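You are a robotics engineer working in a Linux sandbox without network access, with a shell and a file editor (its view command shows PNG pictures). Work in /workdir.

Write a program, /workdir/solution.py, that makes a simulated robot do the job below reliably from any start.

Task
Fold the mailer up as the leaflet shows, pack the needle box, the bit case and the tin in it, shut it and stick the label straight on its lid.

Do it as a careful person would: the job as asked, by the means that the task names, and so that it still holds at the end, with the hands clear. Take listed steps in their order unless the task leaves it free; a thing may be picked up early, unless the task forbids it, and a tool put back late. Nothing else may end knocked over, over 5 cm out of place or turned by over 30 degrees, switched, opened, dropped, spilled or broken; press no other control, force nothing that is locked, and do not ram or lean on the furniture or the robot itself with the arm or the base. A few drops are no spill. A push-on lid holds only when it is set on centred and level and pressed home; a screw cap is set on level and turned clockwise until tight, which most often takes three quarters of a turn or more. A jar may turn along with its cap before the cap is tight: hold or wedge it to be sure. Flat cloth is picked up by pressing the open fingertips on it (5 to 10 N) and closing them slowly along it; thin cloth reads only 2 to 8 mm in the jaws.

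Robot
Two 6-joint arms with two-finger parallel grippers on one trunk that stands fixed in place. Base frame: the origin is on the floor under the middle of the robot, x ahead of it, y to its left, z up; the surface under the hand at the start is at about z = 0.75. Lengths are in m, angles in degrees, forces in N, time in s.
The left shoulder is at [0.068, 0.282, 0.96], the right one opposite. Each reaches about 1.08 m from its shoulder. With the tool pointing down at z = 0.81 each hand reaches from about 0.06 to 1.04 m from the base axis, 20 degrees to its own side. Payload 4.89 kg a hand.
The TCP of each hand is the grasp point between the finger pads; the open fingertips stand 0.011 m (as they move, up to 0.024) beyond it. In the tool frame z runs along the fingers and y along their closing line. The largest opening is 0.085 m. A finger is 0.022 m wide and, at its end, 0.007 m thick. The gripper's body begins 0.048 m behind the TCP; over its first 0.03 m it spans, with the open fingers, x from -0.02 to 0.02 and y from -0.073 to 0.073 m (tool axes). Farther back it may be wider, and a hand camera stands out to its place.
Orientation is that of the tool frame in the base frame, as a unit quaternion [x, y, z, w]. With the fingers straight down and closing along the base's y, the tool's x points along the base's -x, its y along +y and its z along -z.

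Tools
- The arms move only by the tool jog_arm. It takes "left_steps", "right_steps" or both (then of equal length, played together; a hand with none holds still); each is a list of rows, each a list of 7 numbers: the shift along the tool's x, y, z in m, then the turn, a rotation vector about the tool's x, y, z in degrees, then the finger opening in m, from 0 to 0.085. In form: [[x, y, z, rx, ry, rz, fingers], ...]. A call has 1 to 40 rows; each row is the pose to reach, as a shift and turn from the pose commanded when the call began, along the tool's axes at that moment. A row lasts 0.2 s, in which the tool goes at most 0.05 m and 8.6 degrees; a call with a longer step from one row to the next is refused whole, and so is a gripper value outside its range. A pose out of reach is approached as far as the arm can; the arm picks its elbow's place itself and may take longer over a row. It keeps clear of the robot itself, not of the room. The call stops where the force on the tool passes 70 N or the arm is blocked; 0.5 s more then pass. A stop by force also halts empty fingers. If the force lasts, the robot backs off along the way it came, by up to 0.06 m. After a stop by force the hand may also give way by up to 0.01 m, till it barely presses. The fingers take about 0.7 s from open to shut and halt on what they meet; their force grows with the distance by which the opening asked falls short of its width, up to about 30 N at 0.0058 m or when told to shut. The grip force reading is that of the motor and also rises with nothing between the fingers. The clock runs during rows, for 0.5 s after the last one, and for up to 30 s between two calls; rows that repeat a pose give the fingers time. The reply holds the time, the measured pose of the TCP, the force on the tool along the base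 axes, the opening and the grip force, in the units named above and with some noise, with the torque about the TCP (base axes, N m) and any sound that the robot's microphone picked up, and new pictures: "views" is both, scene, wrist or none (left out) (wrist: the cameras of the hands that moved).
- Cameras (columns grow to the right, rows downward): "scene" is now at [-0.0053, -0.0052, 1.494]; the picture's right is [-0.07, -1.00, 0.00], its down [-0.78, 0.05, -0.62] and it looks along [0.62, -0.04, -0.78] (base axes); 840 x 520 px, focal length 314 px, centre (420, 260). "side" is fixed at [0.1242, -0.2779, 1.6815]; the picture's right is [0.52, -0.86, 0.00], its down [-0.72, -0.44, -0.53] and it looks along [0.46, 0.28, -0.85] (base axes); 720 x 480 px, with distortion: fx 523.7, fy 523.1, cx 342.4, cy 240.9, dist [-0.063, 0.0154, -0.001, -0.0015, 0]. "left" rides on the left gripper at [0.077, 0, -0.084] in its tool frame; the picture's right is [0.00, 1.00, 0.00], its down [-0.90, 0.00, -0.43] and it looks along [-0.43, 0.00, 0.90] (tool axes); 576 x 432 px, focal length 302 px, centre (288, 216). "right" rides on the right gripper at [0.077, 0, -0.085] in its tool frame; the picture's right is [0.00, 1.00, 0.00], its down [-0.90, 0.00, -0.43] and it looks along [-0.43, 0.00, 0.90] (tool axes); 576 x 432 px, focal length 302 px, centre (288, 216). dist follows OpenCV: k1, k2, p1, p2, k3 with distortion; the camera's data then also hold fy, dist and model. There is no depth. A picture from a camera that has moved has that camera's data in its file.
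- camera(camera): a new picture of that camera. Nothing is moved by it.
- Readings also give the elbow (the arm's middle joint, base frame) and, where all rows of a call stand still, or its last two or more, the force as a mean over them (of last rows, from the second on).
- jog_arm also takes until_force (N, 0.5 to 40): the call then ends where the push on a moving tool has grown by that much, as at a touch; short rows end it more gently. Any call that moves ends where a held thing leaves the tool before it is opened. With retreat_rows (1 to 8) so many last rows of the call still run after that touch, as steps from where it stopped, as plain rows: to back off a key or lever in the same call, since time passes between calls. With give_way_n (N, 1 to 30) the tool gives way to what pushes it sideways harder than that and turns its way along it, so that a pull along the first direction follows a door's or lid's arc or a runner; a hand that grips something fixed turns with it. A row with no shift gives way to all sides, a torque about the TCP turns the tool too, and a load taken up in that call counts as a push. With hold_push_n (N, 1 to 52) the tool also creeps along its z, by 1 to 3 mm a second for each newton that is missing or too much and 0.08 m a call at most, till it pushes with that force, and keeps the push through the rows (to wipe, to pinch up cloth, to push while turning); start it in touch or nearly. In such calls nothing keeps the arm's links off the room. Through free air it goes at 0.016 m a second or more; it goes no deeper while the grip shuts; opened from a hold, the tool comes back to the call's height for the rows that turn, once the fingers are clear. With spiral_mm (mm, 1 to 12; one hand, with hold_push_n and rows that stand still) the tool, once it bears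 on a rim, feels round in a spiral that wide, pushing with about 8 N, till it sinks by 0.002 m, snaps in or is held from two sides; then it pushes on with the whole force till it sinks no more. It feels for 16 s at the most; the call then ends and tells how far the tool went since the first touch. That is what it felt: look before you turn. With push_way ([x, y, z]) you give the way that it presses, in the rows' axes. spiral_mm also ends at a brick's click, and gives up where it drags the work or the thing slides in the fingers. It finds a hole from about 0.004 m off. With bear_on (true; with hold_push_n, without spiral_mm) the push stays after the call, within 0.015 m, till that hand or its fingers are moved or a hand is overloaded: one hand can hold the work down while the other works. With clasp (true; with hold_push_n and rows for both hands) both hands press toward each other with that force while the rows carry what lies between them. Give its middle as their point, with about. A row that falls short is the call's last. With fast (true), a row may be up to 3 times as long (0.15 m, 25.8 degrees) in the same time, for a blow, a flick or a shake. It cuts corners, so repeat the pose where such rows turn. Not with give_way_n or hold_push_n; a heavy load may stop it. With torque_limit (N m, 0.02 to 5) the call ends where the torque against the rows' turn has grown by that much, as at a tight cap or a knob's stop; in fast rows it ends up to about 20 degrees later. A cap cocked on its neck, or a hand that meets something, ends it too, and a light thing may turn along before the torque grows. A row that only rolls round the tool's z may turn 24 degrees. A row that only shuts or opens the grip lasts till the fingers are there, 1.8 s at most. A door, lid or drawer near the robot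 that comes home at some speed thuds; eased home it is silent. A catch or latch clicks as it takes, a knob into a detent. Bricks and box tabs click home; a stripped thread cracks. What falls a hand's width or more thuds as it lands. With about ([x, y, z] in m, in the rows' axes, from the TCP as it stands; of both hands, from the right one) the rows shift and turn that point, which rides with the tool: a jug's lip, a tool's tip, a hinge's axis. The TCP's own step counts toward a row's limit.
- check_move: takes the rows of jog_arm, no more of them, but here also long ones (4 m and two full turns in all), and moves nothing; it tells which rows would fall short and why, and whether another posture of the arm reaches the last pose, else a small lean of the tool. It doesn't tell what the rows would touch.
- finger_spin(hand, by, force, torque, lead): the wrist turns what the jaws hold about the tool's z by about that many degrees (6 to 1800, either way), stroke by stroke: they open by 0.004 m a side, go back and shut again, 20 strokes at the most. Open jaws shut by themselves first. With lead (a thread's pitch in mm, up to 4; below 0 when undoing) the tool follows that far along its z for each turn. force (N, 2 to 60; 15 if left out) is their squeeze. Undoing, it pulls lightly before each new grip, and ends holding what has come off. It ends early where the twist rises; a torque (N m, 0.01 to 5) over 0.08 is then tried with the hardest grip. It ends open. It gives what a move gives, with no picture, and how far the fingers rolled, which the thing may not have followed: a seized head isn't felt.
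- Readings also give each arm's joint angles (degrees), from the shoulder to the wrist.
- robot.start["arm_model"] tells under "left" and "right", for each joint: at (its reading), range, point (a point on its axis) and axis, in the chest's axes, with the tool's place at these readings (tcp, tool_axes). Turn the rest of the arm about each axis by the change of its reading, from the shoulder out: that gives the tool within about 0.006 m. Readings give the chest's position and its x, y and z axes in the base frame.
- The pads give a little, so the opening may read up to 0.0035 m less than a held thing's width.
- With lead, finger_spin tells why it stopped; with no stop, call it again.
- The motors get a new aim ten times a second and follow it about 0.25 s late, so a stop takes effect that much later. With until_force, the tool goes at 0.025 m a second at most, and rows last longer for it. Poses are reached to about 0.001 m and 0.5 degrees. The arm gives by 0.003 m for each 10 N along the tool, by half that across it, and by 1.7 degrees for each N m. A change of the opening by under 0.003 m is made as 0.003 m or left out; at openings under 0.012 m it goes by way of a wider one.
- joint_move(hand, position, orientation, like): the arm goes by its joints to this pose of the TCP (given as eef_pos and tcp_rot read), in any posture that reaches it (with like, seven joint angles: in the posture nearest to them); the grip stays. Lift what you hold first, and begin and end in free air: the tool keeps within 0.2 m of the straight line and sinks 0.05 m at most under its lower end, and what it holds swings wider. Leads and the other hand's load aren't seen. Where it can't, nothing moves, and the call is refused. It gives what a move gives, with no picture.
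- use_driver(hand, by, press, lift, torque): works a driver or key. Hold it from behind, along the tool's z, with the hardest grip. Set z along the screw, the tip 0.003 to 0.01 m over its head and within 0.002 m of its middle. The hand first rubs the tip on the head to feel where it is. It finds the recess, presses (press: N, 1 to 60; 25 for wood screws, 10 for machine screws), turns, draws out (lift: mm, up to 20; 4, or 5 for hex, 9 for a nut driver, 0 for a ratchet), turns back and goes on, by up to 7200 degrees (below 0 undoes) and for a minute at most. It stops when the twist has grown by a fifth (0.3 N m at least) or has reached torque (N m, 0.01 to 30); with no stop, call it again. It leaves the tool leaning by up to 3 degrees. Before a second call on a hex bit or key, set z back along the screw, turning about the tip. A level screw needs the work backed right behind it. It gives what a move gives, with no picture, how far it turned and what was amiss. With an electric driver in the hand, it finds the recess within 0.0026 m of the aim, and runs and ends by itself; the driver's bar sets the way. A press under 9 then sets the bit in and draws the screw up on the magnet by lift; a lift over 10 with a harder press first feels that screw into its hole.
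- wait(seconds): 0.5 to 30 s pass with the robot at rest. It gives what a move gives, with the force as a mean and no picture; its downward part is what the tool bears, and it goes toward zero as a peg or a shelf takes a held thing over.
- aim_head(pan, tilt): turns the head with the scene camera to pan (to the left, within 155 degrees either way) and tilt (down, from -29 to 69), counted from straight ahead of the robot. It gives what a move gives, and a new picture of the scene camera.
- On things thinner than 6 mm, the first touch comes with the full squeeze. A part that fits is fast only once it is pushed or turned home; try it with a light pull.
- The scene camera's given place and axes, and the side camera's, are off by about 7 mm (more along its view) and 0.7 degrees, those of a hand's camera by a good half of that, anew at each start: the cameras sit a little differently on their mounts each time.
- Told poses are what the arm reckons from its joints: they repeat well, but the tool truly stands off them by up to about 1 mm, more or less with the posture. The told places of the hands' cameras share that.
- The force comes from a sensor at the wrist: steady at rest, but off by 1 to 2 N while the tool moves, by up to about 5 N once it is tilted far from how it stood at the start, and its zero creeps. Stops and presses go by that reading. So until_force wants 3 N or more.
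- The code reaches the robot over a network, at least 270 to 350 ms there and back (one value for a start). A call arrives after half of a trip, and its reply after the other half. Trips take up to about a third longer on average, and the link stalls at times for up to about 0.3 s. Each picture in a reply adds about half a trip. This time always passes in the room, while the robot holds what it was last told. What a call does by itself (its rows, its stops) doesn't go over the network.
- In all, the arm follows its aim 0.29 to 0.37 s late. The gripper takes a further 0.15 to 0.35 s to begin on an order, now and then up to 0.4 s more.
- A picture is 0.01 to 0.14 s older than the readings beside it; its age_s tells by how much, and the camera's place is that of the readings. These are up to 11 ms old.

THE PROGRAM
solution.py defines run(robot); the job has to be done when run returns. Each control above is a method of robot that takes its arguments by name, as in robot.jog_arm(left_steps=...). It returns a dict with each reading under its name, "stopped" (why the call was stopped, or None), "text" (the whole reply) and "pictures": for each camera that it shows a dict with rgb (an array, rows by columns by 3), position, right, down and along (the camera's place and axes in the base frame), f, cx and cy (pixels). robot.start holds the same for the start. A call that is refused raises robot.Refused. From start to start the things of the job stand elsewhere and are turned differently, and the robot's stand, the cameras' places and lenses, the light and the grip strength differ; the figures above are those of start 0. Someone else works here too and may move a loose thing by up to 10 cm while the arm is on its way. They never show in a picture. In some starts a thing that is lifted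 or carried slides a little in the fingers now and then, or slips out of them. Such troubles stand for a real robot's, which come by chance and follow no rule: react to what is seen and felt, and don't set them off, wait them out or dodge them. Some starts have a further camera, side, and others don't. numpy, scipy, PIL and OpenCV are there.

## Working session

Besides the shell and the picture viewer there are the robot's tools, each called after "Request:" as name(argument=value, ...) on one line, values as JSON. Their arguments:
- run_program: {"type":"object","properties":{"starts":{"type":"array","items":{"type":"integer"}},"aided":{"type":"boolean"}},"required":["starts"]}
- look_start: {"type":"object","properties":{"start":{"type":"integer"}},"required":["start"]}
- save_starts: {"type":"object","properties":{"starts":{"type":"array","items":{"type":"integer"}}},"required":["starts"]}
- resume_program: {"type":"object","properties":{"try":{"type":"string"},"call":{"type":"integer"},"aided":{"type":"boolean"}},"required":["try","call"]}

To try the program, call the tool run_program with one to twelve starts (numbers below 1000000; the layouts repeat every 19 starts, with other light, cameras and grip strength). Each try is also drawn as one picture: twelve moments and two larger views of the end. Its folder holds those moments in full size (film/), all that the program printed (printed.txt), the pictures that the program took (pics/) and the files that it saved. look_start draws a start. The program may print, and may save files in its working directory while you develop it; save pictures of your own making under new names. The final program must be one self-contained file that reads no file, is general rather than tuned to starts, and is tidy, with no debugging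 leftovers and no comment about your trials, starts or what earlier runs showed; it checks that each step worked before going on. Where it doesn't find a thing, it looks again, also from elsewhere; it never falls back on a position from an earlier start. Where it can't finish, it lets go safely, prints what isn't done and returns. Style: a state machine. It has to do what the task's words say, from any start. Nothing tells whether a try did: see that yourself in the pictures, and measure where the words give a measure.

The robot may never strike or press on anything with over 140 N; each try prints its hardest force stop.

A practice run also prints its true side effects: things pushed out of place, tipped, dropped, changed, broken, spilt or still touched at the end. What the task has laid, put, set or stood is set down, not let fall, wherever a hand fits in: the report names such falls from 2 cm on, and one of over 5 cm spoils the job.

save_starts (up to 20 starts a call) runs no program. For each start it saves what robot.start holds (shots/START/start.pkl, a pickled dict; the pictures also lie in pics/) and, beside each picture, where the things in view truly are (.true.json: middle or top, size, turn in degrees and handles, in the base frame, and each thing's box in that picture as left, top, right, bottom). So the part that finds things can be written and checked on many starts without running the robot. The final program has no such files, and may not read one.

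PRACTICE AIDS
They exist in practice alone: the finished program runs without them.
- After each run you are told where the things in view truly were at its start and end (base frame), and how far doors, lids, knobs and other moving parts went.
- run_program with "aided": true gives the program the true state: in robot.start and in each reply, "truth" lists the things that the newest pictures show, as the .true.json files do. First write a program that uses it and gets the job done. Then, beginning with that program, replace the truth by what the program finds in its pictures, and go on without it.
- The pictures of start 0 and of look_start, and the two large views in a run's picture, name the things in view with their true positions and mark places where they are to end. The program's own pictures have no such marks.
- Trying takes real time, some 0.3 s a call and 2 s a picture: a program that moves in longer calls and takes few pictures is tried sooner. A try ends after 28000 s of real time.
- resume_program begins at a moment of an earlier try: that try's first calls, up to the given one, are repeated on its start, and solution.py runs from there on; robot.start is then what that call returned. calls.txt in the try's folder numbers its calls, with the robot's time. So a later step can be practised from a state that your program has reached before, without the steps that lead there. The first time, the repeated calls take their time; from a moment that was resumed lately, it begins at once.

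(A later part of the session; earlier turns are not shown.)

```bash
cd /workdir && cat dev/src/b_eyes.py
```

```text
# ---------------------------------------------------------------- seeing

def mirrored(*half):
    return [(r, -t) for r, t in half] + list(half[::-1])


def strip(length, half):
    return mirrored((0, half), (length, half))


def panels_of(angles):
    """The mailer's panels with their outlines, for these crease angles; creases left out are flat."""
    a = defaultdict(float, angles)
    cover = lid(a["lid"], a["wall", 1])
    parts = [(Panel(vec(-98.3, 0, CARD / 2), X, Y, Z), strip(196.6, 54)),
             (long_wall(-1, a["wall", -1]), strip(WALL, 95)), (long_wall(1, a["wall", 1]), strip(67.6, 95)),
             (cover, strip(LID, 87.5)),
             (cover.beyond(LID).folded(a["flap"]), mirrored((0, 82.5), (43, 82.5), (57.5, 77.5), (FLAP, 63)))]
    for side in HAND:
        outer, roll = a["outer", side], a["roll", side]
        parts += [(ear(side, end, a["wall", end], a["ear", side, end]), [(0, 3), (50, 3), (50, 51), (25, 65), (0, 66)])
                  for end in (-1, 1)]
        parts += [(outer_wall(side, outer), strip(68.1, 56)),
                  (outer_wall(side, outer).beyond(68.1).folded(roll / 2), strip(6.7, 51.5)),
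                  (inner_wall(side, outer, roll),
                   mirrored((0, 51.6), (INNER, 48.3), (INNER, 38), (69, 38), (69, 19), (INNER, 19))),
                  (cover.beside(87.5 * side).folded(a["wing", side]),
                   [(0, 3), (20, 8.7), (39.5, 23), (WING, 46.4), (WING, 78.2), (0, 99.8)])]
    return parts


class Shape:
    """The mailer in one state of folding: its faces, and points along their edges.

    Panels that hang on a crease of unknown angle are left out.
    """

    def __init__(self, angles):
        self.faces, edges = [], []
        for panel, outline in panels_of(angles):
            corners = np.array([panel.at(r, t) for r, t in outline])
            if np.isnan(corners).any():
                continue
            skin = CARD / 2 * panel.n
            self.faces += [corners + skin, corners - skin]
            for a, b in zip(corners, np.roll(corners, -1, 0)):
                n = int(np.linalg.norm(b - a) / 7)
                edges += [(a + (b - a) * (i + 1) / (n + 1), unit(b - a), skin) for i in range(n)]
        self.points, self.tangents, self.skins = np.array(edges).transpose(1, 0, 2)


def sample(image, uv):
    uv = np.clip(uv, -9, 9999).astype(np.float32)
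    return cv2.remap(image.astype(np.float32), uv[..., 0], uv[..., 1], cv2.INTER_LINEAR)


def disc(radius):
    return cv2.getStructuringElement(cv2.MORPH_ELLIPSE, (2 * int(radius) + 1,) * 2)


def filled(size, polygons):
    mask = np.zeros(size, np.uint8)
    for polygon in polygons:
        cv2.fillPoly(mask, [np.round(8 * np.clip(polygon, -3000, 3000)).astype(np.int32)], 1, shift=3)
    return mask


class Chart:
    """A square grid on a level plane; its columns run along x and its rows along y."""

    def __init__(self, centre, half, cell, z=TABLE):
        n = int(half / cell)
        self.cell, self.z, self.corner, self.size = cell, z, np.array(centre[:2]) - n * cell, (2 * n + 1,) * 2
        self.points = self.point(np.indices(self.size)[::-1].transpose(1, 2, 0))

    def point(self, uv):
        xy = self.corner + self.cell * np.asarray(uv, float)
        return np.concatenate([xy, np.full((*xy.shape[:-1], 1), self.z)], -1)

    def index(self, points):
        return (points[..., :2] - self.corner) / self.cell


class View:
    """One picture. Its colours are taken against the table's green: warm and cool are 0 there.

    mounts holds each camera's error: its shift, its turn, and the pixels by which it swells the card.
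    """

    def __init__(self, name, picture, mounts):
        self.name, self.mounts = name, mounts
        self.position = 1000 * np.array(picture["position"])
        self.axes = np.column_stack([picture[k] for k in ("right", "down", "along")])
        self.f, self.centre = picture["f"], vec(picture["cx"], picture["cy"]) - 0.5
        rgb = cv2.GaussianBlur(np.asarray(picture["rgb"], np.float32), (0, 0), 0.7) + 4
        warm, cool = np.log(rgb[..., 0] / rgb[..., 1]), np.log(rgb[..., 2] / rgb[..., 1])
        green = (warm < -0.25) & (cool < 0.05) & (cool > -0.45) & (rgb[..., 1] > 40)
        base = np.median(rgb[green], 0) if green.mean() > 0.01 else vec(80, 132, 113)
        self.warm, self.cool = warm - np.log(base[0] / base[1]), cool - np.log(base[2] / base[1])
        self.table = (abs(self.warm) < 0.22) & (abs(self.cool) < 0.14)
        self.card = (abs(self.warm - 0.78) < 0.26) & (abs(self.cool + 0.36) < 0.32)
        self.white = (rgb[..., 2] > 1.3 * base[2]) & (abs(self.warm - 0.48) < 0.16) & (abs(self.cool - 0.12) < 0.16)

    def camera(self, mount=None):
        mount = self.mounts[self.name] if mount is None else mount
        return self.position + self.axes @ mount[:3], self.axes @ Rotation.from_rotvec(np.radians(mount[3:6])).as_matrix()

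    def project(self, points, mount=None):
        position, axes = self.camera(mount)
        d = (points - position) @ axes
        return self.centre + self.f * d[..., :2] / np.maximum(d[..., 2:], 5)

    def scale(self, place):
        """Pixels to the mm there."""
        return self.f / np.linalg.norm(self.position - place.origin)

    def onto(self, chart, image):
        return sample(image, self.project(chart.points))

    def shadow(self, points, z=TABLE):
        """Where the points seem to lie on a level plane."""
        position = self.camera()[0]
        return position + (points - position) * (z - position[2]) / (points[..., 2:] - position[2])

    def silhouette(self, shape, place):
        return filled(self.warm.shape, [self.project(place.world(face)) for face in shape.faces])

    def edges(self, shape, place, reach):
        """Match the shape's outline with steps from card to table within reach (mm).

        Returns the matched points, their outward normals and where they were found, all but the
        first in the picture, and the share of the outline in plain view that was matched.
        """
        mask, uv = self.silhouette(shape, place), self.project(place.world(shape.points))
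        along = self.project(place.world(shape.points + shape.tangents)) - uv
        scale = np.linalg.norm(along, axis=1, keepdims=True) + 1e-9
        normal = along[:, ::-1] * vec(1, -1) / scale
        facing = np.round(sample(mask, (uv - 4 * normal)[None]) - sample(mask, (uv + 4 * normal)[None]))[0]
        normal *= facing[:, None]
        outward = np.sign(((self.project(place.world(shape.points + shape.skins)) - uv) * normal).sum(1, keepdims=True))
        points = shape.points + outward * shape.skins
        uv = self.project(place.world(points))
        span = max(2.0, reach * self.scale(place))
        offsets = np.arange(-span - 3, span + 3.5, 0.5)
        line = uv[:, None] + offsets[:, None] * normal[:, None]
        warm, card, table = sample(self.warm, line) - 0.33, sample(self.card, line) > 0.5, sample(self.table, line) > 0.5
        step = (warm[:, 6:-7] > 0) & (warm[:, 7:-6] <= 0) & card[:, :-13] & table[:, 13:]
        rows, best = np.arange(len(uv)), np.argmin(abs(offsets[6:-7]) + 999 * ~step, 1)
        found = step[rows, best] & (facing != 0)
        before, after = warm[rows, best + 6], warm[rows, best + 7]
        where = uv + (offsets[best + 6] + 0.5 * before / np.maximum(before - after, 1e-6))[:, None] * normal
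        plain = (facing != 0) & (table[:, 0] | table[:, -1]) & (card | table)[:, 0] & (card | table)[:, -1]
        return points[found], normal[found], where[found], found.sum() / max(1, (found | plain).sum())


def search_mailer(view, shape, place, span, yaws):
    """The best place for the shape within span of a first guess, among these yaws."""
    wide, near = Chart(place.origin, 440 + span, 5), Chart(place.origin, 440, 5)
    image, best = view.onto(wide, view.card) - view.onto(wide, view.table), (-np.inf, place)
    for yaw in yaws:
        turned = Place(*place.origin[:2], yaw)
        mask = filled(near.size, [near.index(view.shadow(turned.world(face))) for face in shape.faces])
        scores = cv2.matchTemplate(image, 2 * mask.astype(np.float32) - cv2.dilate(mask, disc(5)), cv2.TM_CCORR)
        _, score, _, at = cv2.minMaxLoc(scores)
        if score > best[0]:
            best = score, Place(*wide.point(np.add(at, near.size[0] // 2))[:2], yaw)
    return best[1]


def fit_mailer(views, shape, place, reaches=(16, 8, 4), calibrate=False):
    """Fit the mailer's place, and if asked the cameras' mounts, to its outline in the views.

    Returns the place and the share of the outline that bears it out.
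    """
    mounts = views[0].mounts
    names = sorted({view.name for view in views}) if calibrate else []
    spread = np.ravel([(2 if name == "scene" else 1) * vec(4, 4, 5, 0.4, 0.4, 0.4, 0.5) for name in names])
    for reach in reaches:
        matches = [view.edges(shape, place, reach) for view in views]
        counts = [len(match[0]) for match in matches]
        if sum(counts) < 20:
            return place, 0.0

        def misses(x):
            trial, tried = Place(*x[:3]), {**mounts, **dict(zip(names, x[3:].reshape(-1, 7)))}
            out = [(x[:3] - start[:3]) / 50, x[3:] / spread]
            for view, (points, normal, where, _) in zip(views, matches):
                mount = tried[view.name]
                miss = ((view.project(trial.world(points), mount) - where) * normal).sum(1) + mount[6]
                out.append(miss / np.hypot(0.5, 0.06 * points[:, 2] * view.scale(place)))
            return np.concatenate(out)

        start = np.concatenate([place.origin[:2], [place.yaw], *[mounts[name] for name in names]])
        x = optimize.least_squares(misses, start, loss="cauchy", f_scale=reach / 3, x_scale="jac", max_nfev=20).x
        place = Place(*x[:3])
        mounts.update(zip(names, x[3:].reshape(-1, 7)))
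    return place, float(np.average([match[3] for match in matches], weights=counts))


def gauge(views, place, angles, crease, candidates):
    """Which of these angles of a crease fits the mailer's silhouette in the views best."""
    evidence = [(1.0 * view.card - view.table - view.white) / view.scale(place) ** 2 for view in views]

    def score(angle):
        shape = Shape({**angles, crease: angle})
        return sum(image[view.silhouette(shape, place) > 0].sum() for view, image in zip(views, evidence))

    return max(candidates, key=score)


Item = namedtuple("Item", "name length width height colour")
NEEDLES = Item("needle box", 78, 44, 18, lambda view: (view.cool > 0.3) & (view.warm < 0.45))
BITS = Item("bit case", 72, 36, 17, lambda view: (view.cool < -0.6) & (abs(view.warm - 0.75) < 0.35))
TIN = Item("tin", 51, 51, 17, lambda view: (view.warm > 1.1) & (view.cool > -0.35))
LABEL = Item("label", 90, 44, 0, lambda view: view.white)


def find(view, item, centre, span, floor=TABLE):
    """The patch of the item's colour and size within span of centre, or None; its x runs along its length."""
    chart = Chart(centre, span + 50, 2 if view.name == "scene" else 0.8, floor + 0.7 * item.height)
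    mask = (view.onto(chart, item.colour(view)) > 0.5).astype(np.uint8)
    mask = cv2.morphologyEx(mask, cv2.MORPH_CLOSE, disc(6 / chart.cell))
    mask = cv2.morphologyEx(ndimage.binary_fill_holes(mask).astype(np.uint8), cv2.MORPH_OPEN, disc(5 / chart.cell))
    least, best, swell = 12 + item.height, None, 0.2 * item.height - chart.cell
    for contour in cv2.findContours(mask, cv2.RETR_EXTERNAL, cv2.CHAIN_APPROX_NONE)[0]:
        middle, (a, b), yaw = cv2.minAreaRect(contour)
        misfit = np.linalg.norm(vec(max(a, b), min(a, b)) * chart.cell - swell - (item.length, item.width))
        if misfit < least and 0 < contour.min() and contour.max() < chart.size[0] - 1:
            least, best = misfit, Place(*chart.point(middle)[:2], wrap(yaw + 90 * (b > a), 180), floor)
    return best


class Bench:
    """The bench from above: where its front edge is, and how much room there is round the flat blank."""

    def __init__(self, view, blank):
        self.chart = chart = Chart(vec(700, 100), 750, 5)
        x, y, flat = chart.points[..., 0], chart.points[..., 1], Shape({})
        own = cv2.dilate(filled(chart.size, [chart.index(blank.world(face)) for face in flat.faces]), disc(2))
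        green = view.onto(chart, view.table) > 0.5
        self.edge = x[0, np.argmax(green[abs(y[:, 0] - 100) < 400].mean(0) > 0.25)]
        taken = cv2.morphologyEx((~green & (own == 0)).astype(np.uint8), cv2.MORPH_OPEN, np.ones((4, 4))) > 0
        self.gaps = ndimage.distance_transform_edt(~taken | (x < self.edge + 15)) * chart.cell
        self.outline = flat.points

    def room(self, points):
        """The least distance from these points to anything that stands on the bench."""
        return float(sample(self.gaps, self.chart.index(np.reshape(points, (1, -1, 3)))).min())

    def footing(self, point):
        """The room round a point, with the bench's edge counted in."""
        return min(self.room(point), 2 * (point[0] - self.edge))

    def route(self, start, goal):
        """Places along the way that keeps the blank clearest of other things."""
        def leg(a, b):
            ends = [vec(*place.origin[:2], goal.yaw + wrap(place.yaw - goal.yaw)) for place in (a, b)]
            count = 1 + int(np.linalg.norm((ends[1] - ends[0]) * (1, 1, 4)) / 12)
            return [Place(*between) for between in np.linspace(*ends, count + 1)[1:]]

        def cost(way):
            return len(way) + sum(max(0, 45 - self.room(place.world(self.outline))) ** 2 for place in way) / 10

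        x, y = start.origin[:2]
        stops = [Place(max(x + dx, min(x, goal.origin[0]) - 20), y + dy, yaw)
                 for dx in (-50, -20, 0, 30) for dy in (0, 40, 80, 130, 200) for yaw in (start.yaw, goal.yaw)]
        return min((leg(start, stop) + leg(stop, goal) for stop in stops), key=cost)


class Watcher:
    """Keeps track of the mailer: self.box is its frame and self.angles holds its creases."""

    def __init__(self, robot):
        self.robot, self.arms = robot, Arms(robot)
        self.mounts, self.angles, self.box = defaultdict(lambda: np.zeros(7)), {}, None

    def view(self, name):
        return View(name, self.robot.camera(camera=name)["pictures"][name], self.mounts)

    def views(self):
        """New pictures from the head and from the hands that are up."""
        return [self.view("scene")] + [self.view(HAND[side]) for side in HAND if self.arms.tip(side)[2] > TABLE + 150]

    def sight(self, views):
        """The mailer's place in the views; it is searched for if it is not where it was."""
        shape = Shape(self.angles)
        place, share = fit_mailer(views, shape, self.box)
        if share < 0.8:
            guess = search_mailer(views[0], shape, self.box, 150, self.box.yaw + np.arange(-45, 46, 3))
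            place, share = max((place, share), fit_mailer(views, shape, guess), key=lambda fit: fit[1])
        self.note(f"sight {share:.2f}", place=place)
        if share < 0.55:
            raise Trouble("the mailer is not in sight")
        return place

    def locate(self):
        views = self.views()
        self.box = self.sight(views)
        return views

    def confirm(self):
        """Make sure that the mailer has stayed where it was last seen."""
        place, before = self.sight(self.views()), self.box
        if place.offset(before) > 7:
            self.box = place
            raise Trouble("the mailer has moved")

    def measure(self, crease, candidates):
        """Find the mailer again and the angle of one of its creases."""
        self.angles[crease] = UNKNOWN
        views = self.locate()
        self.angles[crease] = gauge(views, self.box, self.angles, crease, candidates)
        self.box = self.sight(views)
        self.note(f"gauge {crease} {self.angles[crease]}")
        return self.angles[crease]

    def note(self, text, side=None, place=None):
        pass
```

```bash
cd /workdir && cat dev/src/c_fold.py
```

```text
# ---------------------------------------------------------------- hand work

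class Folder(Watcher):
    """The hand work on the mailer, all in its frame."""

    def rest_pose(self, side):
        """Out of the way, with the hand's camera on the mailer."""
        return self.box.pose(vec(225 * side, -45, 190), vec(0.35 * side, 0, 1), -Y, self.arms.aim[side].gap)

    def withdraw(self, poses):
        """Lift the hands out of the work and take them to these poses."""
        arms = self.arms
        for side in poses:
            arms.unbear(side)
        arms.both({side: [arms.shifted(side, max(0, TABLE + 135 - arms.aim[side].p[2]) * Z), pose]
                   for side, pose in poses.items()})

    def retire(self, *sides):
        self.withdraw({side: self.rest_pose(side) for side in sides or HAND})

    def stand_back(self):
        """Give the head a free view of the bench."""
        self.withdraw({side: Place(500, -600 * side, 0).pose(250 * Z, Z, -X, OPEN) for side in HAND})

    def slide(self, way, diagonal):
        """Stand the fingertips in two opposite notches of the flat blank and take it along the way."""
        arms = self.arms

        def poses(*stations):
            return {side: [place.pose(side * vec(NOTCH[0] + slack, diagonal * (NOTCH[1] + slack), 0) + z * Z, Z, -Y)
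                           for place, slack, z in stations] for side in HAND}

        arms.both(poses((self.box, 7, 120), (self.box, 7, 28)))
        self.confirm()
        arms.both(poses((self.box, 7, 0.6)), until_force=6)
        arms.both(poses((self.box, 0, 0.6), *[(place, 0, 0.6) for place in way]), speed=12, spin=3)
        self.box = way[-1]
        self.note("slid", 1)
        arms.both(poses((self.box, 5, 0.6), (self.box, 5, 30)), speed=10)
        self.retire()

    def hold(self, side, spot, up, cam, gap, force=40, height=CARD):
        """Press the mailer to the table with the fingertips."""
        low = height + 4 + 11 * np.hypot(*unit(up)[:2])
        self.arms.arrive(side, *[self.box.pose(vec(*spot, z), up, cam, gap) for z in (120, 85)])
        self.arms.go(side, self.box.pose(vec(*spot, low), up, cam, gap), until_force=12)
        self.confirm()
        self.arms.bear(side, force)

    def hold_inside(self, side):
        self.hold(side, (41 * side, -5), Z, side * X - Y, 20)

    def pinch_pose(self, panel, r, t, slant, cam, gap=0.0, place=None):
        """Jaws on both faces of a panel, their tips at (r, t), the hand slanted in its plane."""
        up = cos(slant) * panel.u + sin(slant) * panel.e
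        across = cam * (cos(slant) * panel.e - sin(slant) * panel.u)
        return (place or self.box).pose(panel.at(r, t), up, across, gap, max(gap, CARD))

    def push_pose(self, panel, r, t, up, cam):
        """Shut fingertips against the outer face of a panel."""
        R = tool_axes(up, cam)
        reach = 11 * abs(panel.n @ R[:, 0]) + 6.5 * abs(panel.n @ R[:, 1])
        return self.box.pose(panel.at(r, t, -CARD / 2 - reach), up, cam)

    def pry(self, side, panel_at, length, t):
        """Raise a flat panel by pressing the back of the fingers on its edge and following its arc."""
        arms, flat = self.arms, panel_at(0)

        def against(a, squeeze, floor):
            return self.box.pose(panel_at(a).at(length - squeeze, t, -CARD / 2) + 5.3 * flat.u + floor * Z, Z, -Y)

        arms.arrive(side, against(0, -6, 100), against(0, -6, 14), against(0, -6, 3))
        if not arms.touch(side, 9):
            raise Trouble("no table under the fingers")
        floor = self.box.local(arms.tip(side))[2] - 0.2
        arc = [against(0, s, floor) for s in (-1, 1, 3, 5, 5)]
        arc += [against(a, np.interp(a, (0, 15, 38, 62), (5, 6, 6, 2)), floor - np.interp(a, (38, 62, 90), (0, 4, 12)))
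                for a in (1, 2.5, 4.5, *steps(4.5, 50, 3.5), *steps(50, 96, 6))]
        arms.go(side, *arc, *[arc[-1]] * 4)
        self.note(f"pried {floor:.1f}", side)
        arms.go(side, arms.shifted(side, self.box.R @ (length * flat.u - 8 * Z)), speed=15)

    def seize(self, side, pose, wide, overlap):
        """Slip the jaws over a free panel and shut them; pose(gap) is where they are to hold it."""
        arms = self.arms

        def short(distance, gap):
            there = pose(gap)
            return there._replace(p=there.p - distance * there.R[:, 2])

        arms.arrive(side, short(overlap + 16, wide))
        self.note("to seize", side)
        arms.go(side, short(3, wide), until_force=10)
        arms.go(side, *[short(3, 12)] * 4, pose(12), pose(0))
        if not 1.0 < arms.grip(side, 0) < 6:
            raise Trouble("the panel is not between the jaws")

    def raise_wall(self, side, end):
        """Take a long wall by an ear and fold it far over, so that it springs back to upright."""
        arms = self.arms

        def pose(a, gap=0.0):
            bent = np.interp(a, (0, 30, 90, 127, 150), (48, 36, 0, -14, -32))
            return self.pinch_pose(ear(side, end, a, bent), 18, 26, 30, 1, gap)

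        self.hold(-side, (-10 * side, 82 * end), Z - 0.45 * side * X, -side * X, 24)
        self.angles["ear", side, end] = UNKNOWN
        self.pry(side, partial(ear, side, end, 0), EAR, 27)
        self.seize(side, partial(pose, 0), 36, 40)
        self.retire(-side)
        self.angles["wall", end] = UNKNOWN
        arms.go(side, *map(pose, steps(0, 151, 6)))
        arms.wait(8)
        self.note("wall over", side)
        arms.go(side, *map(pose, steps(151, 88, 7)))
        arms.go(side, *[pose(88, 30)] * 3)
        arms.go(side, arms.backed(side, 55))

    def fold_ear(self, side, end):
        """Sweep an ear round against its wall with a low fingertip; it springs back to square."""
        def pose(a):
            up = vec(0.77 * side, 0.3 * end * min(0, cos(a + 20)), 0.62)
            return self.push_pose(ear(side, end, 88, a), 35, 17, up, -Y)

        arms, first = self.arms, pose(-42)
        self.angles["ear", side, end] = UNKNOWN
        arms.arrive(side, first._replace(p=first.p + self.box.R @ vec(50 * side, 0, 70)), first)
        arms.go(side, *map(pose, steps(-42, 168, 8.5)))
        arms.wait(3)
        self.note("ear over", side)
        arms.go(side, *map(pose, steps(168, 60, 14)))
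        arms.go(side, arms.shifted(side, self.box.R @ vec(45 * side, 0, 85)))

    def square_wall(self, side, end):
        """Draw a long wall upright by its folded ear, till the ear stands on the base."""
        arms = self.arms

        def pose(a, gap=0.0):
            return self.pinch_pose(ear(side, end, a, 90), 28, 46, 78 - 16 * end, -end, gap)

        self.seize(side, partial(pose, 80), 26, 24)
        arms.move({side: [pose(a) for a in steps(80, 93, 1.3)]}, until_force=5)
        arms.grip(side, 22)
        arms.go(side, arms.backed(side, 42))
        self.angles.update({("ear", side, end): 90, ("wall", end): 88})

    def raise_side(self, side):
        """Crease the foot of a side wall; it is left leaning outward."""
        arms = self.arms

        def pose(outer, roll, gap=0.0):
            return self.pinch_pose(inner_wall(side, outer, roll), 38, 0, 0, -1, gap)

        self.angles["roll", side] = UNKNOWN
        self.pry(side, partial(inner_wall, side, 0), INNER, 0)
        self.seize(side, partial(pose, 0, 48), 46, 31)
        self.angles["outer", side] = UNKNOWN
        arms.go(side, *[pose(a, np.interp(a, (0, 30, 80), (48, 22, 8))) for a in steps(0, 80, 6)])
        arms.go(side, *[pose(a, np.interp(a, (40, 80), (22, 8))) for a in steps(80, 42, 8)], *[pose(42, 22, 36)] * 3)
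        arms.go(side, arms.backed(side, 45))
        self.note("side let go", side)

    def roll_side(self, side):
        """One finger rolls the inner wall over the ears while the other backs the outer wall."""
        arms = self.arms

        def pose(outer, roll, lean, gap=None, off=0.0):
            panel = inner_wall(side, outer, roll)
            up, across = sin(lean) * side * X + cos(lean) * Z, cos(lean) * side * X - sin(lean) * Z
            finger = panel.at(45, 0, -CARD / 2 - PAD / 2 * abs(panel.n @ across) - off)
            if gap is None:
                gap = (99.8 + np.interp(roll, (90, 125), (6, 0)) - side * finger[0]) / cos(lean) - PAD / 2
            return self.box.pose(finger + (gap + PAD) / 2 * across, up, -Y, gap)

        start = pose(42, 22, 42, 0, 22)
        arms.arrive(side, start._replace(p=start.p + self.box.R @ vec(25 * side, 0, 30)), start)
        arms.go(side, *[pose(a, np.interp(a, (42, 90), (22, 40)), np.interp(a, (42, 90), (42, 22)),
                             np.interp(a, (50, 90), (0, 56))) for a in steps(37, 90, 4)])
        arms.go(side, *[pose(90, b, 20, 60) for b in steps(40, 85, 6)])
        self.note("rolled 85", side)
        arms.go(side, *[pose(90, b, np.interp(b, (100, 170), (20, 0))) for b in steps(85, 175, 5)])
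        self.note("rolled", side)

    def seat_tabs(self, side):
        """The inner fingertip edges the tabs toward their slots; after each bit the palm presses the wall's top."""
        arms, before = self.arms, self.arms.clicks

        def pose(x, z):
            return self.box.pose(vec(x * side, 30, z), vec(min(0, 95.5 - x) * side, -36, 68), -Y, 16)

        arms.go(side, pose(94, 26), pose(94, 18), speed=8, spin=5)
        for x in (*np.arange(95.0, 103.0, 0.7), *np.arange(93.95, 103.0, 0.7)):
            arms.go(side, *[pose(x, 18)] * 3, pose(x, 10), *[pose(x, 2)] * 3)
            self.note(f"peck {x:.1f}", side)
            if arms.clicks > before:
                break
        arms.go(side, *[pose(95, 20)] * 2, speed=8)
        arms.grip(side, 30)
        arms.go(side, arms.backed(side, 80))
        if arms.clicks == before:
            raise Trouble("the tabs did not click home")
        self.angles.update({("outer", side): 90, ("roll", side): 180})

    def fold_wing(self, side):
        """Sweep a wing round against the lid; it springs back to square."""
        def pose(a):
            return self.push_pose(wing(side, a), 40, 42, vec(0.82 * side, 0.35 * min(0, cos(a + 20)), 0.57), -Y)

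        arms, first = self.arms, pose(-16)
        self.angles["wing", side] = UNKNOWN
        arms.arrive(side, first._replace(p=first.p + self.box.R @ vec(70 * side, 0, 25)), first)
        arms.go(side, *map(pose, steps(-16, 170, 7.8)))
        arms.wait(3)
        arms.go(side, *map(pose, steps(170, 60, 14)))
        arms.go(side, arms.shifted(side, self.box.R @ vec(60 * side, 0, 40)))

    def hold_rim(self, side):
        """Press on the outer edge of a side wall's top, clear of the lid's way."""
        self.hold(side, (104.5 * side, 0), vec(0.4 * side, 0, 1), side * X, 56, 30, 65)

    def fold_flap(self, side):
        """Press on the flap's edge and lead it down along its arc."""
        def pose(a, squeeze):
            edge = flap(a).at(FLAP - squeeze, 0, -CARD / 2)
            return self.box.pose(edge + np.interp(a, (0, 80, 110), (-1, 3, -2)) * Y, vec(0.2 * side, 0, 1), -Y)

        arms = self.arms
        self.angles["flap"] = UNKNOWN
        arms.arrive(side, pose(0, -45)._replace(p=self.rest_pose(side).p + 95 * Z), pose(0, -45), pose(0, -10))
        arms.go(side, *[pose(a, np.interp(a, (0, 6, 30, 70), (2, 4, 4, 0))) for a in steps(0, 108, 3.3)], speed=5)
        self.note("flap over", side)
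        arms.go(side, arms.shifted(side, 75 * Z), speed=15)

    def fold_lid(self, side):
        """Break the lid's crease from behind."""
        def pose(a):
            return self.push_pose(lid(a), 88, 0, vec(0.15 * side, 0, 1), side * X)

        arms, first = self.arms, pose(-9)
        self.angles["lid"] = UNKNOWN
        arms.arrive(side, first._replace(p=self.rest_pose(side).p + 80 * Z), first._replace(p=first.p + 95 * Z), first)
        arms.go(side, *map(pose, steps(-9, 62, 4)))
        arms.go(side, *map(pose, steps(62, 30, 8)))
        arms.go(side, arms.shifted(side, 45 * Z))
        self.note("lid let go", side)

    def shut_lid(self, side):
        """One finger leads the lid down while the other tucks the flap in behind the front wall."""
        arms = self.arms

        def straddle(a, bent, rise=0.0):
            back, front = lid(a).at(LID - 24, 0, -CARD / 2), flap(bent, a).at(30, 0, -CARD / 2)
            up = unit(np.cross(front - back, X))
            return self.box.pose((back + front) / 2 + rise * up, up, side * X, np.linalg.norm(front - back))

        def press(a):
            lean = np.interp(a, (68, 86), (22, 0))
            tip = lid(a).at(LID - 24, 0, -CARD / 2) - 30 * vec(0, cos(lean), sin(lean))
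            return self.box.pose(tip, vec(0, -sin(lean), cos(lean)), side * X, 60)

        arms.arrive(side, straddle(42, 62, 45), straddle(42, 62, 20))
        arms.go(side, straddle(42, 62), speed=5)
        arms.go(side, *[straddle(46, b) for b in steps(62, 120, 4)], *[straddle(46, 120)] * 2)
        self.note("flap in", side)
        arms.go(side, *[straddle(a, np.interp(a, (58, 68), (120, 112))) for a in steps(46, 68, 2)])
        self.note("lid 68", side)
        arms.go(side, *[press(68)] * 3, *map(press, steps(68, 86, 2)), speed=4, spin=3)
        arms.touch(side, 14, 10)
        arms.wait(10)
        self.note("lid home", side)
        arms.go(side, arms.shifted(side, 60 * Z), speed=6)
```

```bash
cd /workdir && cat dev/src/d_pack.py dev/src/e_label.py
```

```text
class Packer(Folder):
    """The left hand's work with the things to be packed."""

    def __init__(self, robot):
        super().__init__(robot)
        self.places, self.load = {}, None

    def seek(self, item):
        """Look for a thing on the bench: with the head, then with the left hand from several places."""
        self.stand_back()
        place = find(self.view("scene"), item, vec(600, 300), 350)
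        for spot in (vec(520, 620), vec(740, 620), vec(740, 330), vec(520, 330), vec(520, 40)):
            if place is None:
                self.arms.go(-1, Place(*spot, 0).pose(300 * Z, Z, -X, OPEN))
                place = find(self.view("left"), item, spot, 230)
        if place is None:
            raise Trouble(f"the {item.name} is not in sight")
        return place

    @staticmethod
    def grip_pose(item, place, z, gap=0.0):
        """Jaws across the width of a thing, leaning away from the lid once it is in the box."""
        return place.pose(z * Z, Z - 0.12 * X, -X, gap, item.width)

    def pick(self, item, z, attempt):
        """Close in on a thing by the hand's camera and grip it with the fingertips z above the table."""
        arms, wide = self.arms, item.width + (22, 14, 28)[attempt % 3]
        place = self.places.pop(item, None) or self.seek(item)
        for height in (130, 45, 45, 45, 45):
            arms.arrive(-1, self.grip_pose(item, place, height, wide))
            before, place = place, find(self.view("left"), item, place.origin, 130)
            self.note(f"saw {item.name}", place=place)
            if place is None:
                raise Trouble(f"the {item.name} is not where it was")
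            yaw = (0, 50, -50)[attempt % 3] if item is TIN else place.yaw
            place = Place(*place.origin[:2], yaw if height > 45 else before.yaw + wrap(yaw - before.yaw, 180))
            if height == 45 and place.offset(before) < 8:
                break
        arms.go(-1, self.grip_pose(item, place, 28, wide))
        arms.go(-1, self.grip_pose(item, place, z, wide), until_force=8)
        if abs(arms.grip(-1, 0) - item.width + 1) > 5:
            raise Trouble(f"the {item.name} is not between the jaws")
        self.load = item, place, z
        self.carry(arms.shifted(-1, 23 * Z), speed=12)

    def carry(self, *poses, speed=28):
        item = self.load[0]
        self.arms.go(-1, *poses, holding=True, speed=speed, spin=6)
        if self.arms.opening(-1) < item.width - 8:
            raise Trouble(f"the {item.name} has slipped out")

    def lower(self, place, z, clearance):
        """Let the load down till it stands, at the lowest with the fingertips at z, and let go of it."""
        arms, item = self.arms, self.load[0]
        arms.move({-1: [self.grip_pose(item, place, z)]}, speed=2.5, holding=True, until_force=3.5)
        self.note(f"set {item.name}", -1)
        arms.grip(-1, item.width + clearance)
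        self.load = None
        arms.go(-1, arms.shifted(-1, 26 * Z), speed=12)

    def set_down(self, place):
        item, _, z = self.load
        self.carry(self.grip_pose(item, place, z + 23), self.grip_pose(item, place, z + 9))
        self.lower(place, z - 2, 18)
        self.places[item] = place

    def put_in(self, x, z):
        """Carry the load low to the box, over its wall and down to its floor at x."""
        item, _, depth = self.load

        def at(x):
            return Place(*self.box.world(vec(x, 3, 0))[:2], self.box.yaw + 90)

        self.carry(*[self.grip_pose(item, at(u), depth + height)
                     for u, height in ((-215, 23), (-165, 82), (x, 82), (x, 26))])
        self.lower(at(x), z, 4)

    def inside(self, item):
        """Look into the box; where the thing lies in it, or None."""
        self.arms.arrive(-1, self.arms.shifted(-1, max(0, TABLE + 125 - self.arms.aim[-1].p[2]) * Z),
                         self.box.pose(vec(0, 0, 125), Z - 0.12 * Y, -Y, 50))
        place = find(self.view("left"), item, self.box.origin, 90, TABLE + CARD)
        self.note(f"inside {item.name}", place=place)
        spot = place and self.box.local(place.origin)[:2]
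        return spot if place and (abs(spot) < (80, 45)).all() else None

    def push_aside(self, item, spot, x):
        """Shove a thing from its spot along the floor of the box to x, with the back of the shut fingers."""
        arms, behind = self.arms, np.sign(x) * (item.width / 2 + 12.5)
        start = spot[0] - behind - 4 * np.sign(x)

        def pose(u, z):
            return self.box.pose(vec(u, spot[1], z), Z - 0.12 * Y, -Y)

        arms.go(-1, *[pose(start, 110)] * 2, pose(start, 30))
        arms.go(-1, pose(start, 9), until_force=6)
        arms.go(-1, *[pose(x - behind, 9)] * 2, speed=4)
        arms.go(-1, pose(x - behind - 6 * np.sign(x), 10), speed=4)


class Labeller(Packer):
    """The work with the label: the right hand carries it, the left one presses it on."""

    def __init__(self, robot):
        super().__init__(robot)
        self.feeder, self.slant = None, 0.0

    def label_pose(self, label, gap=0.0, rise=0.0, back=0.0, aside=0.0, shift=0.0):
        """Jaws on the overhanging corner at the right end of a label; that end is bent up between them."""
        end = Panel(vec(27 + shift, 0, rise), X, Y, Z).folded(45)
        pose = self.pinch_pose(Panel(end.at(0, 0, aside), end.u, end.e, end.n), 5, -14, self.slant, -1, gap, label)
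        return pose._replace(p=pose.p - back * pose.R[:, 2])

    @staticmethod
    def find_label(view, centre, span, z):
        """The label's frame, with its x toward the robot's right, or None."""
        place = find(view, LABEL, centre, span, z)
        return place and Place(*place.origin[:2], wrap(place.yaw + 90, 180) - 90, z)

    def label_on_lid(self):
        self.arms.arrive(-1, self.box.pose(vec(0, -5, 160), Z, -Y, OPEN))
        label = self.find_label(self.view("left"), self.box.origin, 70, TABLE + SHUT)
        self.note("label on lid", place=label)
        return label

    def take_label(self, label):
        arms, pose = self.arms, partial(self.label_pose, label)
        self.slant = float(np.clip(-25 - 0.8 * (label.yaw + 90), -35, 0))
        arms.arrive(1, pose(32, 50, 50), pose(32, 0, 40, -10))
        arms.go(1, pose(32, 0, 2, -10), until_force=6)
        arms.go(1, *[pose(14, 0, 2, -6)] * 3, pose(14, 2, 1, -3), pose(14, 4, 1, -2))
        arms.grip(1, 0)
        self.note("label pinched", 1)
        arms.go(1, pose(0, 14), speed=3)
        arms.go(1, pose(0, 72), speed=6)
        self.note("label lifted", 1)

    def lay_label(self):
        """Land the label's hanging end in its place, lower the rest about it, pin it down and let go."""
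        arms, spot = self.arms, Place(*self.box.world(vec(20, 0, 0))[:2], self.box.yaw, TABLE + SHUT)

        def pose(rise):
            return self.label_pose(spot, 0, rise, shift=np.sqrt(77 ** 2 - min(rise, 59) ** 2) - 77)

        arms.arrive(1, pose(74), speed=20, spin=4)
        self.note("label over lid", 1)
        arms.go(1, *map(pose, steps(74, 8, 3)))
        self.note("label laid", 1)
        self.dab(spot, (-32, -12))
        arms.go(1, *[self.label_pose(spot, 14, 8, 0, 7)] * 4)
        arms.go(1, arms.shifted(1, 30 * spot.R[:, 0]), speed=2)
        self.note("drawn off", 1)
        arms.go(1, arms.backed(1, 60))

    def dab(self, label, spots):
        """Press the label on at these points along it."""
        for x in spots:
            self.arms.arrive(-1, *[label.pose(vec(x, 0, z), vec(-0.25, 0, 1), -X, 18) for z in (30, 7)])
            self.arms.bear(-1, 8)
            self.note(f"pressed {x}", -1)
            self.arms.unbear(-1)
```

```bash
cd /workdir && cat dev/src/f_job.py dev/src/z_dev.py
```

```text
# ---------------------------------------------------------------- the state machine

class Job(Labeller):
    """One method for each state. It does its step and checks it; it may name another state to go on with."""

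    def __init__(self, robot):
        super().__init__(robot)
        self.attempt = 0

    def survey(self):
        """Find the blank and the label, and work out the cameras' errors from several views of the blank."""
        self.mounts.clear()
        self.stand_back()
        self.robot.aim_head(pan=(8, 0, 15, -8)[self.attempt % 4], tilt=52)
        views, flat = [self.view("scene")], Shape({})
        guess = search_mailer(views[0], flat, Place(600, 0, 0), 300, np.arange(-180, 180, 3))
        guess, share = fit_mailer(views, flat, guess)
        if share < 0.55:
            raise Trouble("the mailer is not in sight")
        square = Place(*guess.origin[:2], -90)
        for y, a in ((-20, 0), (40, 65), (110, 125)):
            self.arms.both({side: [square.pose(vec(150 * side, y, 175), Z, vec(side * sin(a), -cos(a), 0), OPEN)]
                            for side in HAND})
            views += map(self.view, HAND.values())
        self.box, share = fit_mailer(views, flat, guess, (20, 10, 5, 3), calibrate=True)
        self.note(f"calibrated {share:.2f}", place=self.box)
        if share < 0.85:
            raise Trouble("the views of the mailer do not agree")
        self.feeder = self.find_label(views[0], vec(650, -350), 300, TABLE + FEEDER)
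        if self.feeder is None:
            raise Trouble("the label is not in sight")

    def overview(self):
        """A free view of the bench, its map, and the place where both hands have room to fold."""
        self.stand_back()
        scene = self.view("scene")
        bench = Bench(scene, self.sight([scene]))
        x, feeder = np.clip(bench.edge + 120, 465, 660), self.feeder.world(61 * Y)
        return scene, bench, Place(x, max(120, feeder[1] + 430 - 0.4 * abs(feeder[0] - x)), -90)

    def clear(self):
        scene, bench, goal = self.overview()
        limit = max(goal.origin[1], self.box.origin[1]) + 375
        for item in NEEDLES, BITS, TIN:
            self.places[item] = find(scene, item, vec(600, 300), 350) or self.seek(item)
        near = [item for item in (NEEDLES, BITS, TIN) if self.places[item].origin[1] < limit]
        if not near:
            return None
        item = near[self.attempt // 2 % len(near)]
        spots = [vec(x, y, TABLE) for x in np.arange(bench.edge + 75, 800, 10) for y in limit + np.arange(35, 190, 15)]
        spot = min(spots, key=lambda spot: 50 * max(0, 65 - bench.room(spot)) + 2 * spot[1]
                   + np.linalg.norm(spot - self.places[item].origin))
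        self.pick(item, 6, self.attempt)
        self.set_down(Place(*spot[:2], 0))
        return "clear"

    def square(self):
        _, bench, goal = self.overview()
        self.retire()
        self.locate()
        if self.box.offset(goal) > 12:
            way = bench.route(self.box, goal)
            self.slide(way, max(HAND, key=lambda diagonal: min(
                bench.footing(place.world(side * vec(NOTCH[0], diagonal * NOTCH[1], 0)))
                for place in (self.box, *way) for side in HAND)))
            self.locate()
        if self.box.offset(goal) > 22:
            raise Trouble("the blank did not follow")

    def wall(self, end):
        self.locate()
        self.raise_wall(-end, end)
        self.retire()
        self.angles.update({("ear", side, end): -15 for side in HAND})
        if not 65 < self.measure(("wall", end), range(0, 121, 4)) < 110:
            raise Trouble("the wall does not stand")

    def ears(self, side):
        self.locate()
        self.hold_inside(-side)
        for end in -1, 1:
            if self.angles["ear", side, end] != 90:
                self.fold_ear(side, end)
        for end in -1, 1:
            self.square_wall(side, end)
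        self.retire()

    def side(self, side):
        self.locate()
        self.hold_inside(-side)
        if ("outer", side) not in self.angles:
            self.raise_side(side)
        self.roll_side(side)
        self.seat_tabs(side)
        self.retire()
        if self.measure(("outer", side), range(0, 101, 10)) < 80:
            raise Trouble("the side wall has sprung back")

    def pack(self, item, grip, drop, goal):
        """Grip is the fingertips' height on the thing; it is set down at drop along the box and pushed to goal."""
        self.locate()
        spot = self.inside(item) if self.attempt else None
        if spot is None:
            self.retire(-1)
            self.pick(item, grip, self.attempt)
            self.put_in(drop, grip + 1 if drop != goal else 19)
            spot = self.inside(item)
        if spot is not None and drop != goal:
            self.push_aside(item, spot, goal)
            spot = self.inside(item)
        self.retire()
        if spot is None:
            raise Trouble(f"the {item.name} is not in the box")

    def wing(self, side):
        self.locate()
        self.hold(-side, (4, -8), vec(-0.3 * side, -0.25, 1), -Y, 0, 30, CARD + TIN.height)
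        self.fold_wing(side)
        self.retire()
        if self.measure(("wing", side), range(0, 121, 5)) < 75:
            raise Trouble("the wing has sprung back")

    def flap(self):
        self.locate()
        self.hold_rim(1)
        self.fold_flap(-1)
        self.arms.go(-1, self.rest_pose(-1)._replace(p=self.rest_pose(-1).p + 60 * Z))
        self.retire()
        if self.measure("flap", range(0, 101, 5)) < 35:
            raise Trouble("the flap has sprung back")

    def lid(self):
        self.locate()
        self.hold_rim(1)
        if "lid" not in self.angles:
            self.fold_lid(-1)
        self.shut_lid(-1)
        self.retire()
        self.angles["flap"] = 88
        if self.measure("lid", range(10, 95, 3)) < 84:
            raise Trouble("the lid does not stay shut")

    def label(self):
        self.locate()
        self.arms.arrive(1, self.feeder.pose(vec(0, 0, 110), Z, -Y, OPEN))
        label = self.find_label(self.view("right"), self.feeder.origin, 60, TABLE + FEEDER)
        self.note("saw label", place=label)
        if label is None:
            if self.label_on_lid():
                return None
            self.stand_back()
            self.feeder = self.find_label(self.view("scene"), vec(650, -350), 300, TABLE + FEEDER) or self.feeder
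            raise Trouble("the label is not on the feeder")
        self.take_label(label)
        self.arms.go(-1, self.box.pose(vec(-170, -40, 160), vec(-0.25, 0, 1), -X, 18))
        self.lay_label()
        self.retire()

    def smooth(self):
        self.locate()
        label = self.label_on_lid()
        if label is None:
            raise Trouble("the label is not on the lid")
        self.dab(label, (-33, -16, 0, 16, 33))
        self.retire()
        if self.measure("lid", range(10, 95, 3)) < 84:
            raise Trouble("the lid has come open")

    def let_go(self):
        """Put down what is carried, open the jaws, back them off and lift the hands out of the work."""
        arms = self.arms
        for side in HAND:
            arms.resync(side)
        if self.load and arms.opening(-1) > self.load[0].width - 8:
            item, place, z = self.load
            if arms.tip(-1)[2] > TABLE + 45 or np.linalg.norm(self.box.local(arms.tip(-1))[:2]) < 100:
                self.carry(arms.shifted(-1, (TABLE + z + 82 - arms.tip(-1)[2]) * Z), self.grip_pose(item, place, z + 82))
            self.set_down(place)
        self.load = None
        for side in HAND:
            if side not in arms.bearing and arms.tip(side)[2] < TABLE + 150:
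                gap = arms.opening(side) + 12 if arms.opening(side) > 1 else 0
                arms.move({side: [arms.aim[side]._replace(gap=min(gap, OPEN))] * 3 + [arms.backed(side, 50, min(gap, OPEN))]},
                          speed=15)
        self.retire() if self.box else self.stand_back()


State = namedtuple("State", "goal action then")
STATES = {
    "survey": State("find the mailer and the label", Job.survey, "clear"),
    "clear": State("move the things out of the way", Job.clear, "square"),
    "square": State("slide the blank to a free place", Job.square, "front wall"),
    "front wall": State("raise the front wall", partial(Job.wall, end=-1), "back wall"),
    "back wall": State("raise the back wall", partial(Job.wall, end=1), "left ears"),
    "left ears": State("fold the left ears in", partial(Job.ears, side=-1), "right ears"),
    "right ears": State("fold the right ears in", partial(Job.ears, side=1), "right side"),
    "right side": State("roll and lock the right wall", partial(Job.side, side=1), "left side"),
    "left side": State("roll and lock the left wall", partial(Job.side, side=-1), "needles"),
    "needles": State("pack the needle box", partial(Job.pack, item=NEEDLES, grip=6, drop=-22, goal=-53), "bits"),
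    "bits": State("pack the bit case", partial(Job.pack, item=BITS, grip=6, drop=26, goal=57), "tin"),
    "tin": State("pack the tin", partial(Job.pack, item=TIN, grip=8, drop=4, goal=4), "right wing"),
    "right wing": State("fold the lid's right wing", partial(Job.wing, side=1), "left wing"),
    "left wing": State("fold the lid's left wing", partial(Job.wing, side=-1), "flap"),
    "flap": State("fold the tuck flap", Job.flap, "lid"),
    "lid": State("shut the lid", Job.lid, "label"),
    "label": State("lay the label on the lid", Job.label, "smooth"),
    "smooth": State("press the label on", Job.smooth, None),
}
ATTEMPTS, STEPS = 4, 60


def work(job, state):
    """Run the states. After a trouble the hands let go and the state begins anew. Returns the state left undone."""
    for _ in range(STEPS):
        if state is None or job.attempt == ATTEMPTS:
            break
        job.note(f"STATE {state}")
        try:
            state, job.attempt = STATES[state].action(job) or STATES[state].then, 0
        except (Trouble, job.robot.Refused) as trouble:
            print(f"Could not {STATES[state].goal}: {trouble}")
            job.note("trouble", -1)
            job.attempt += 1
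            try:
                job.let_go()
            except (Trouble, job.robot.Refused) as trouble:
                print(f"Could not get the hands clear: {trouble}")
    return state


def run(robot):
    state = work(Job(robot), "survey")
    if state is None:
        print("The mailer is folded, packed, shut and labelled.")
    while state:
        print(f"Not done: {STATES[state].goal}")
        state = STATES[state].then

# ---- dev harness: logs the truth beside what the program sees; the program itself never uses it
import builtins, json, time, traceback
def print(*a):
    with open('log.txt','a') as f: builtins.print(*a,file=f)
LOCAL={'mailer':(0,0),'mailer back wall':(0,54),'mailer front wall':(0,-54),'mailer left outer wall':(-98.3,0),'mailer right outer wall':(98.3,0)}
def short(n): return ''.join(w[0] for w in n.split()[1:]).upper()
class Tap:
    def __init__(s,r,n=0): s.r=r; s.n=n; s.T={}; s.start=r.start; s.Refused=r.Refused; s.snd=[]
    def __getattr__(s,name):
        f=getattr(s.r,name)
        def g(**k):
            s.n+=1; r=f(**k)
            if name=='camera': s.T.update({t['name']:t for t in r.get('truth',[])})
            if r.get('heard'): s.snd.append(str(r['heard']))
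            if r.get('stopped') and not k.get('until_force'): s.snd.append('STOP:'+r['stopped'][:70])
            return r
        return g
def P3(p): return p and [*p.origin.round(2).tolist()[:2],round(float(p.yaw),2),float(p.origin[2])]
def I(a): return str(np.round(a).astype(int).tolist()).replace(' ','')
class DevJob(Job):
    prev={}; last=''
    def true_box(s):
        T=s.robot.T; m=T.get('mailer')
        if not m: return None
        AB=[(LOCAL[n],np.array(T[n].get('pivot',T[n]['centre'])[:2])*1000) for n in LOCAL if n in T]
        A,B=np.array(AB).transpose(1,0,2); a=A-A.mean(0); b=B-B.mean(0)
        th=np.degrees(np.arctan2((a[:,0]*b[:,1]-a[:,1]*b[:,0]).sum(),(a*b).sum())) if len(A)>3 else m['yaw']
        return Place(*(B.mean(0)-turn(Z,th)[:2,:2]@A.mean(0)),th)
    def view(s,name):
        if name=='scene': s.robot.T={}
        return Job.view(s,name)
    def turned(s):
        o=[]
        for n,t in s.robot.T.items():
            if 'now' in t and abs(t['now']-s.prev.get(n,0))>1.9: o.append(f"{short(n)}={t['now']:.0f}"); s.prev[n]=t['now']
        o+=s.robot.snd; s.robot.snd=[]
        return o
    def note(s,text,side=None,place=None):
        a=s.arms; r=s.robot; head=f"[{a.reply['clock']:.0f}|{r.n}] {text}"
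        if text.startswith('STATE'):
            with open('states.txt','a') as f: f.write(json.dumps(dict(n=r.n,state=text[6:],attempt=s.attempt,box=P3(s.box),feeder=P3(s.feeder),angles=[[k,float(v)] for k,v in s.angles.items()],mounts={k:v.round(3).tolist() for k,v in s.mounts.items()},places={i.name:P3(p) for i,p in s.places.items()}))+'\n')
            return print(head)
        if side:
            if AIDED and not (text.startswith(('peck','pressed')) and not r.snd): s.view('scene')
            t=s.true_box(); o=[]
            if t and s.box and t.offset(s.box)>2: o.append('M'+I([*s.box.local(t.origin)[:2],wrap(t.yaw-s.box.yaw)]))
            if 'label' in text or 'drawn' in text:
                l=r.T.get('label')
                if l: o.append(f"lab{I(s.box.local(np.array(l['centre'])*1000))} y{l['yaw']-s.box.yaw:.0f} t{l['tilt']}")
            if s.box: print(head,HAND[side][0]+I(s.box.local(a.tip(side))),'F'+I(a.force(side)@s.box.R),f'g{a.opening(side):.0f}',*o,*s.turned())
            return
        o=[]
        if text.startswith(('sight','calibrated')):
            t=s.true_box(); o=['err',*t.local(place.origin)[:2].round(1),round(wrap(place.yaw-t.yaw),1)] if t else ['at',*P3(place)[:3]]
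        elif text.startswith(('saw','inside','label on')):
            t=r.T.get('label' if 'label' in text else text.split(' ',1)[1])
            if place is None: o=['NONE']
            elif not text.startswith('saw'): o=['at',I([*s.box.local(place.origin)[:2],wrap(place.yaw-s.box.yaw,90)])]
            if t and place: o+=['err',I([*(place.origin[:2]-np.array(t['centre'][:2])*1000),wrap(place.yaw-t['yaw'],180)*('tin' not in text)])]
            elif t: o+=['true',I(s.box.local(np.array(t['centre'])*1000)),t['tilt']]
        print(head,*o,*s.turned())
RESUME=None
def run(robot):
    global AIDED
    AIDED='truth' in robot.start; job=DevJob(Tap(robot,RESUME['n'] if RESUME else 0)); state='survey'
    if RESUME:
        R=RESUME; state=R['state']; job.attempt=R['attempt']; job.box=Place(*R['box']); job.feeder=Place(*R['feeder'])
        job.angles={tuple(k) if type(k)==list else k:v for k,v in R['angles']}; job.mounts.update({k:np.array(v) for k,v in R['mounts'].items()})
        job.places={i:Place(*R['places'][i.name]) for i in(NEEDLES,BITS,TIN) if i.name in R['places']}
    try: left=work(job,state)
    except Exception: left='CRASH'; print(traceback.format_exc())
    print('END',left); builtins.print('left undone:',left)
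```

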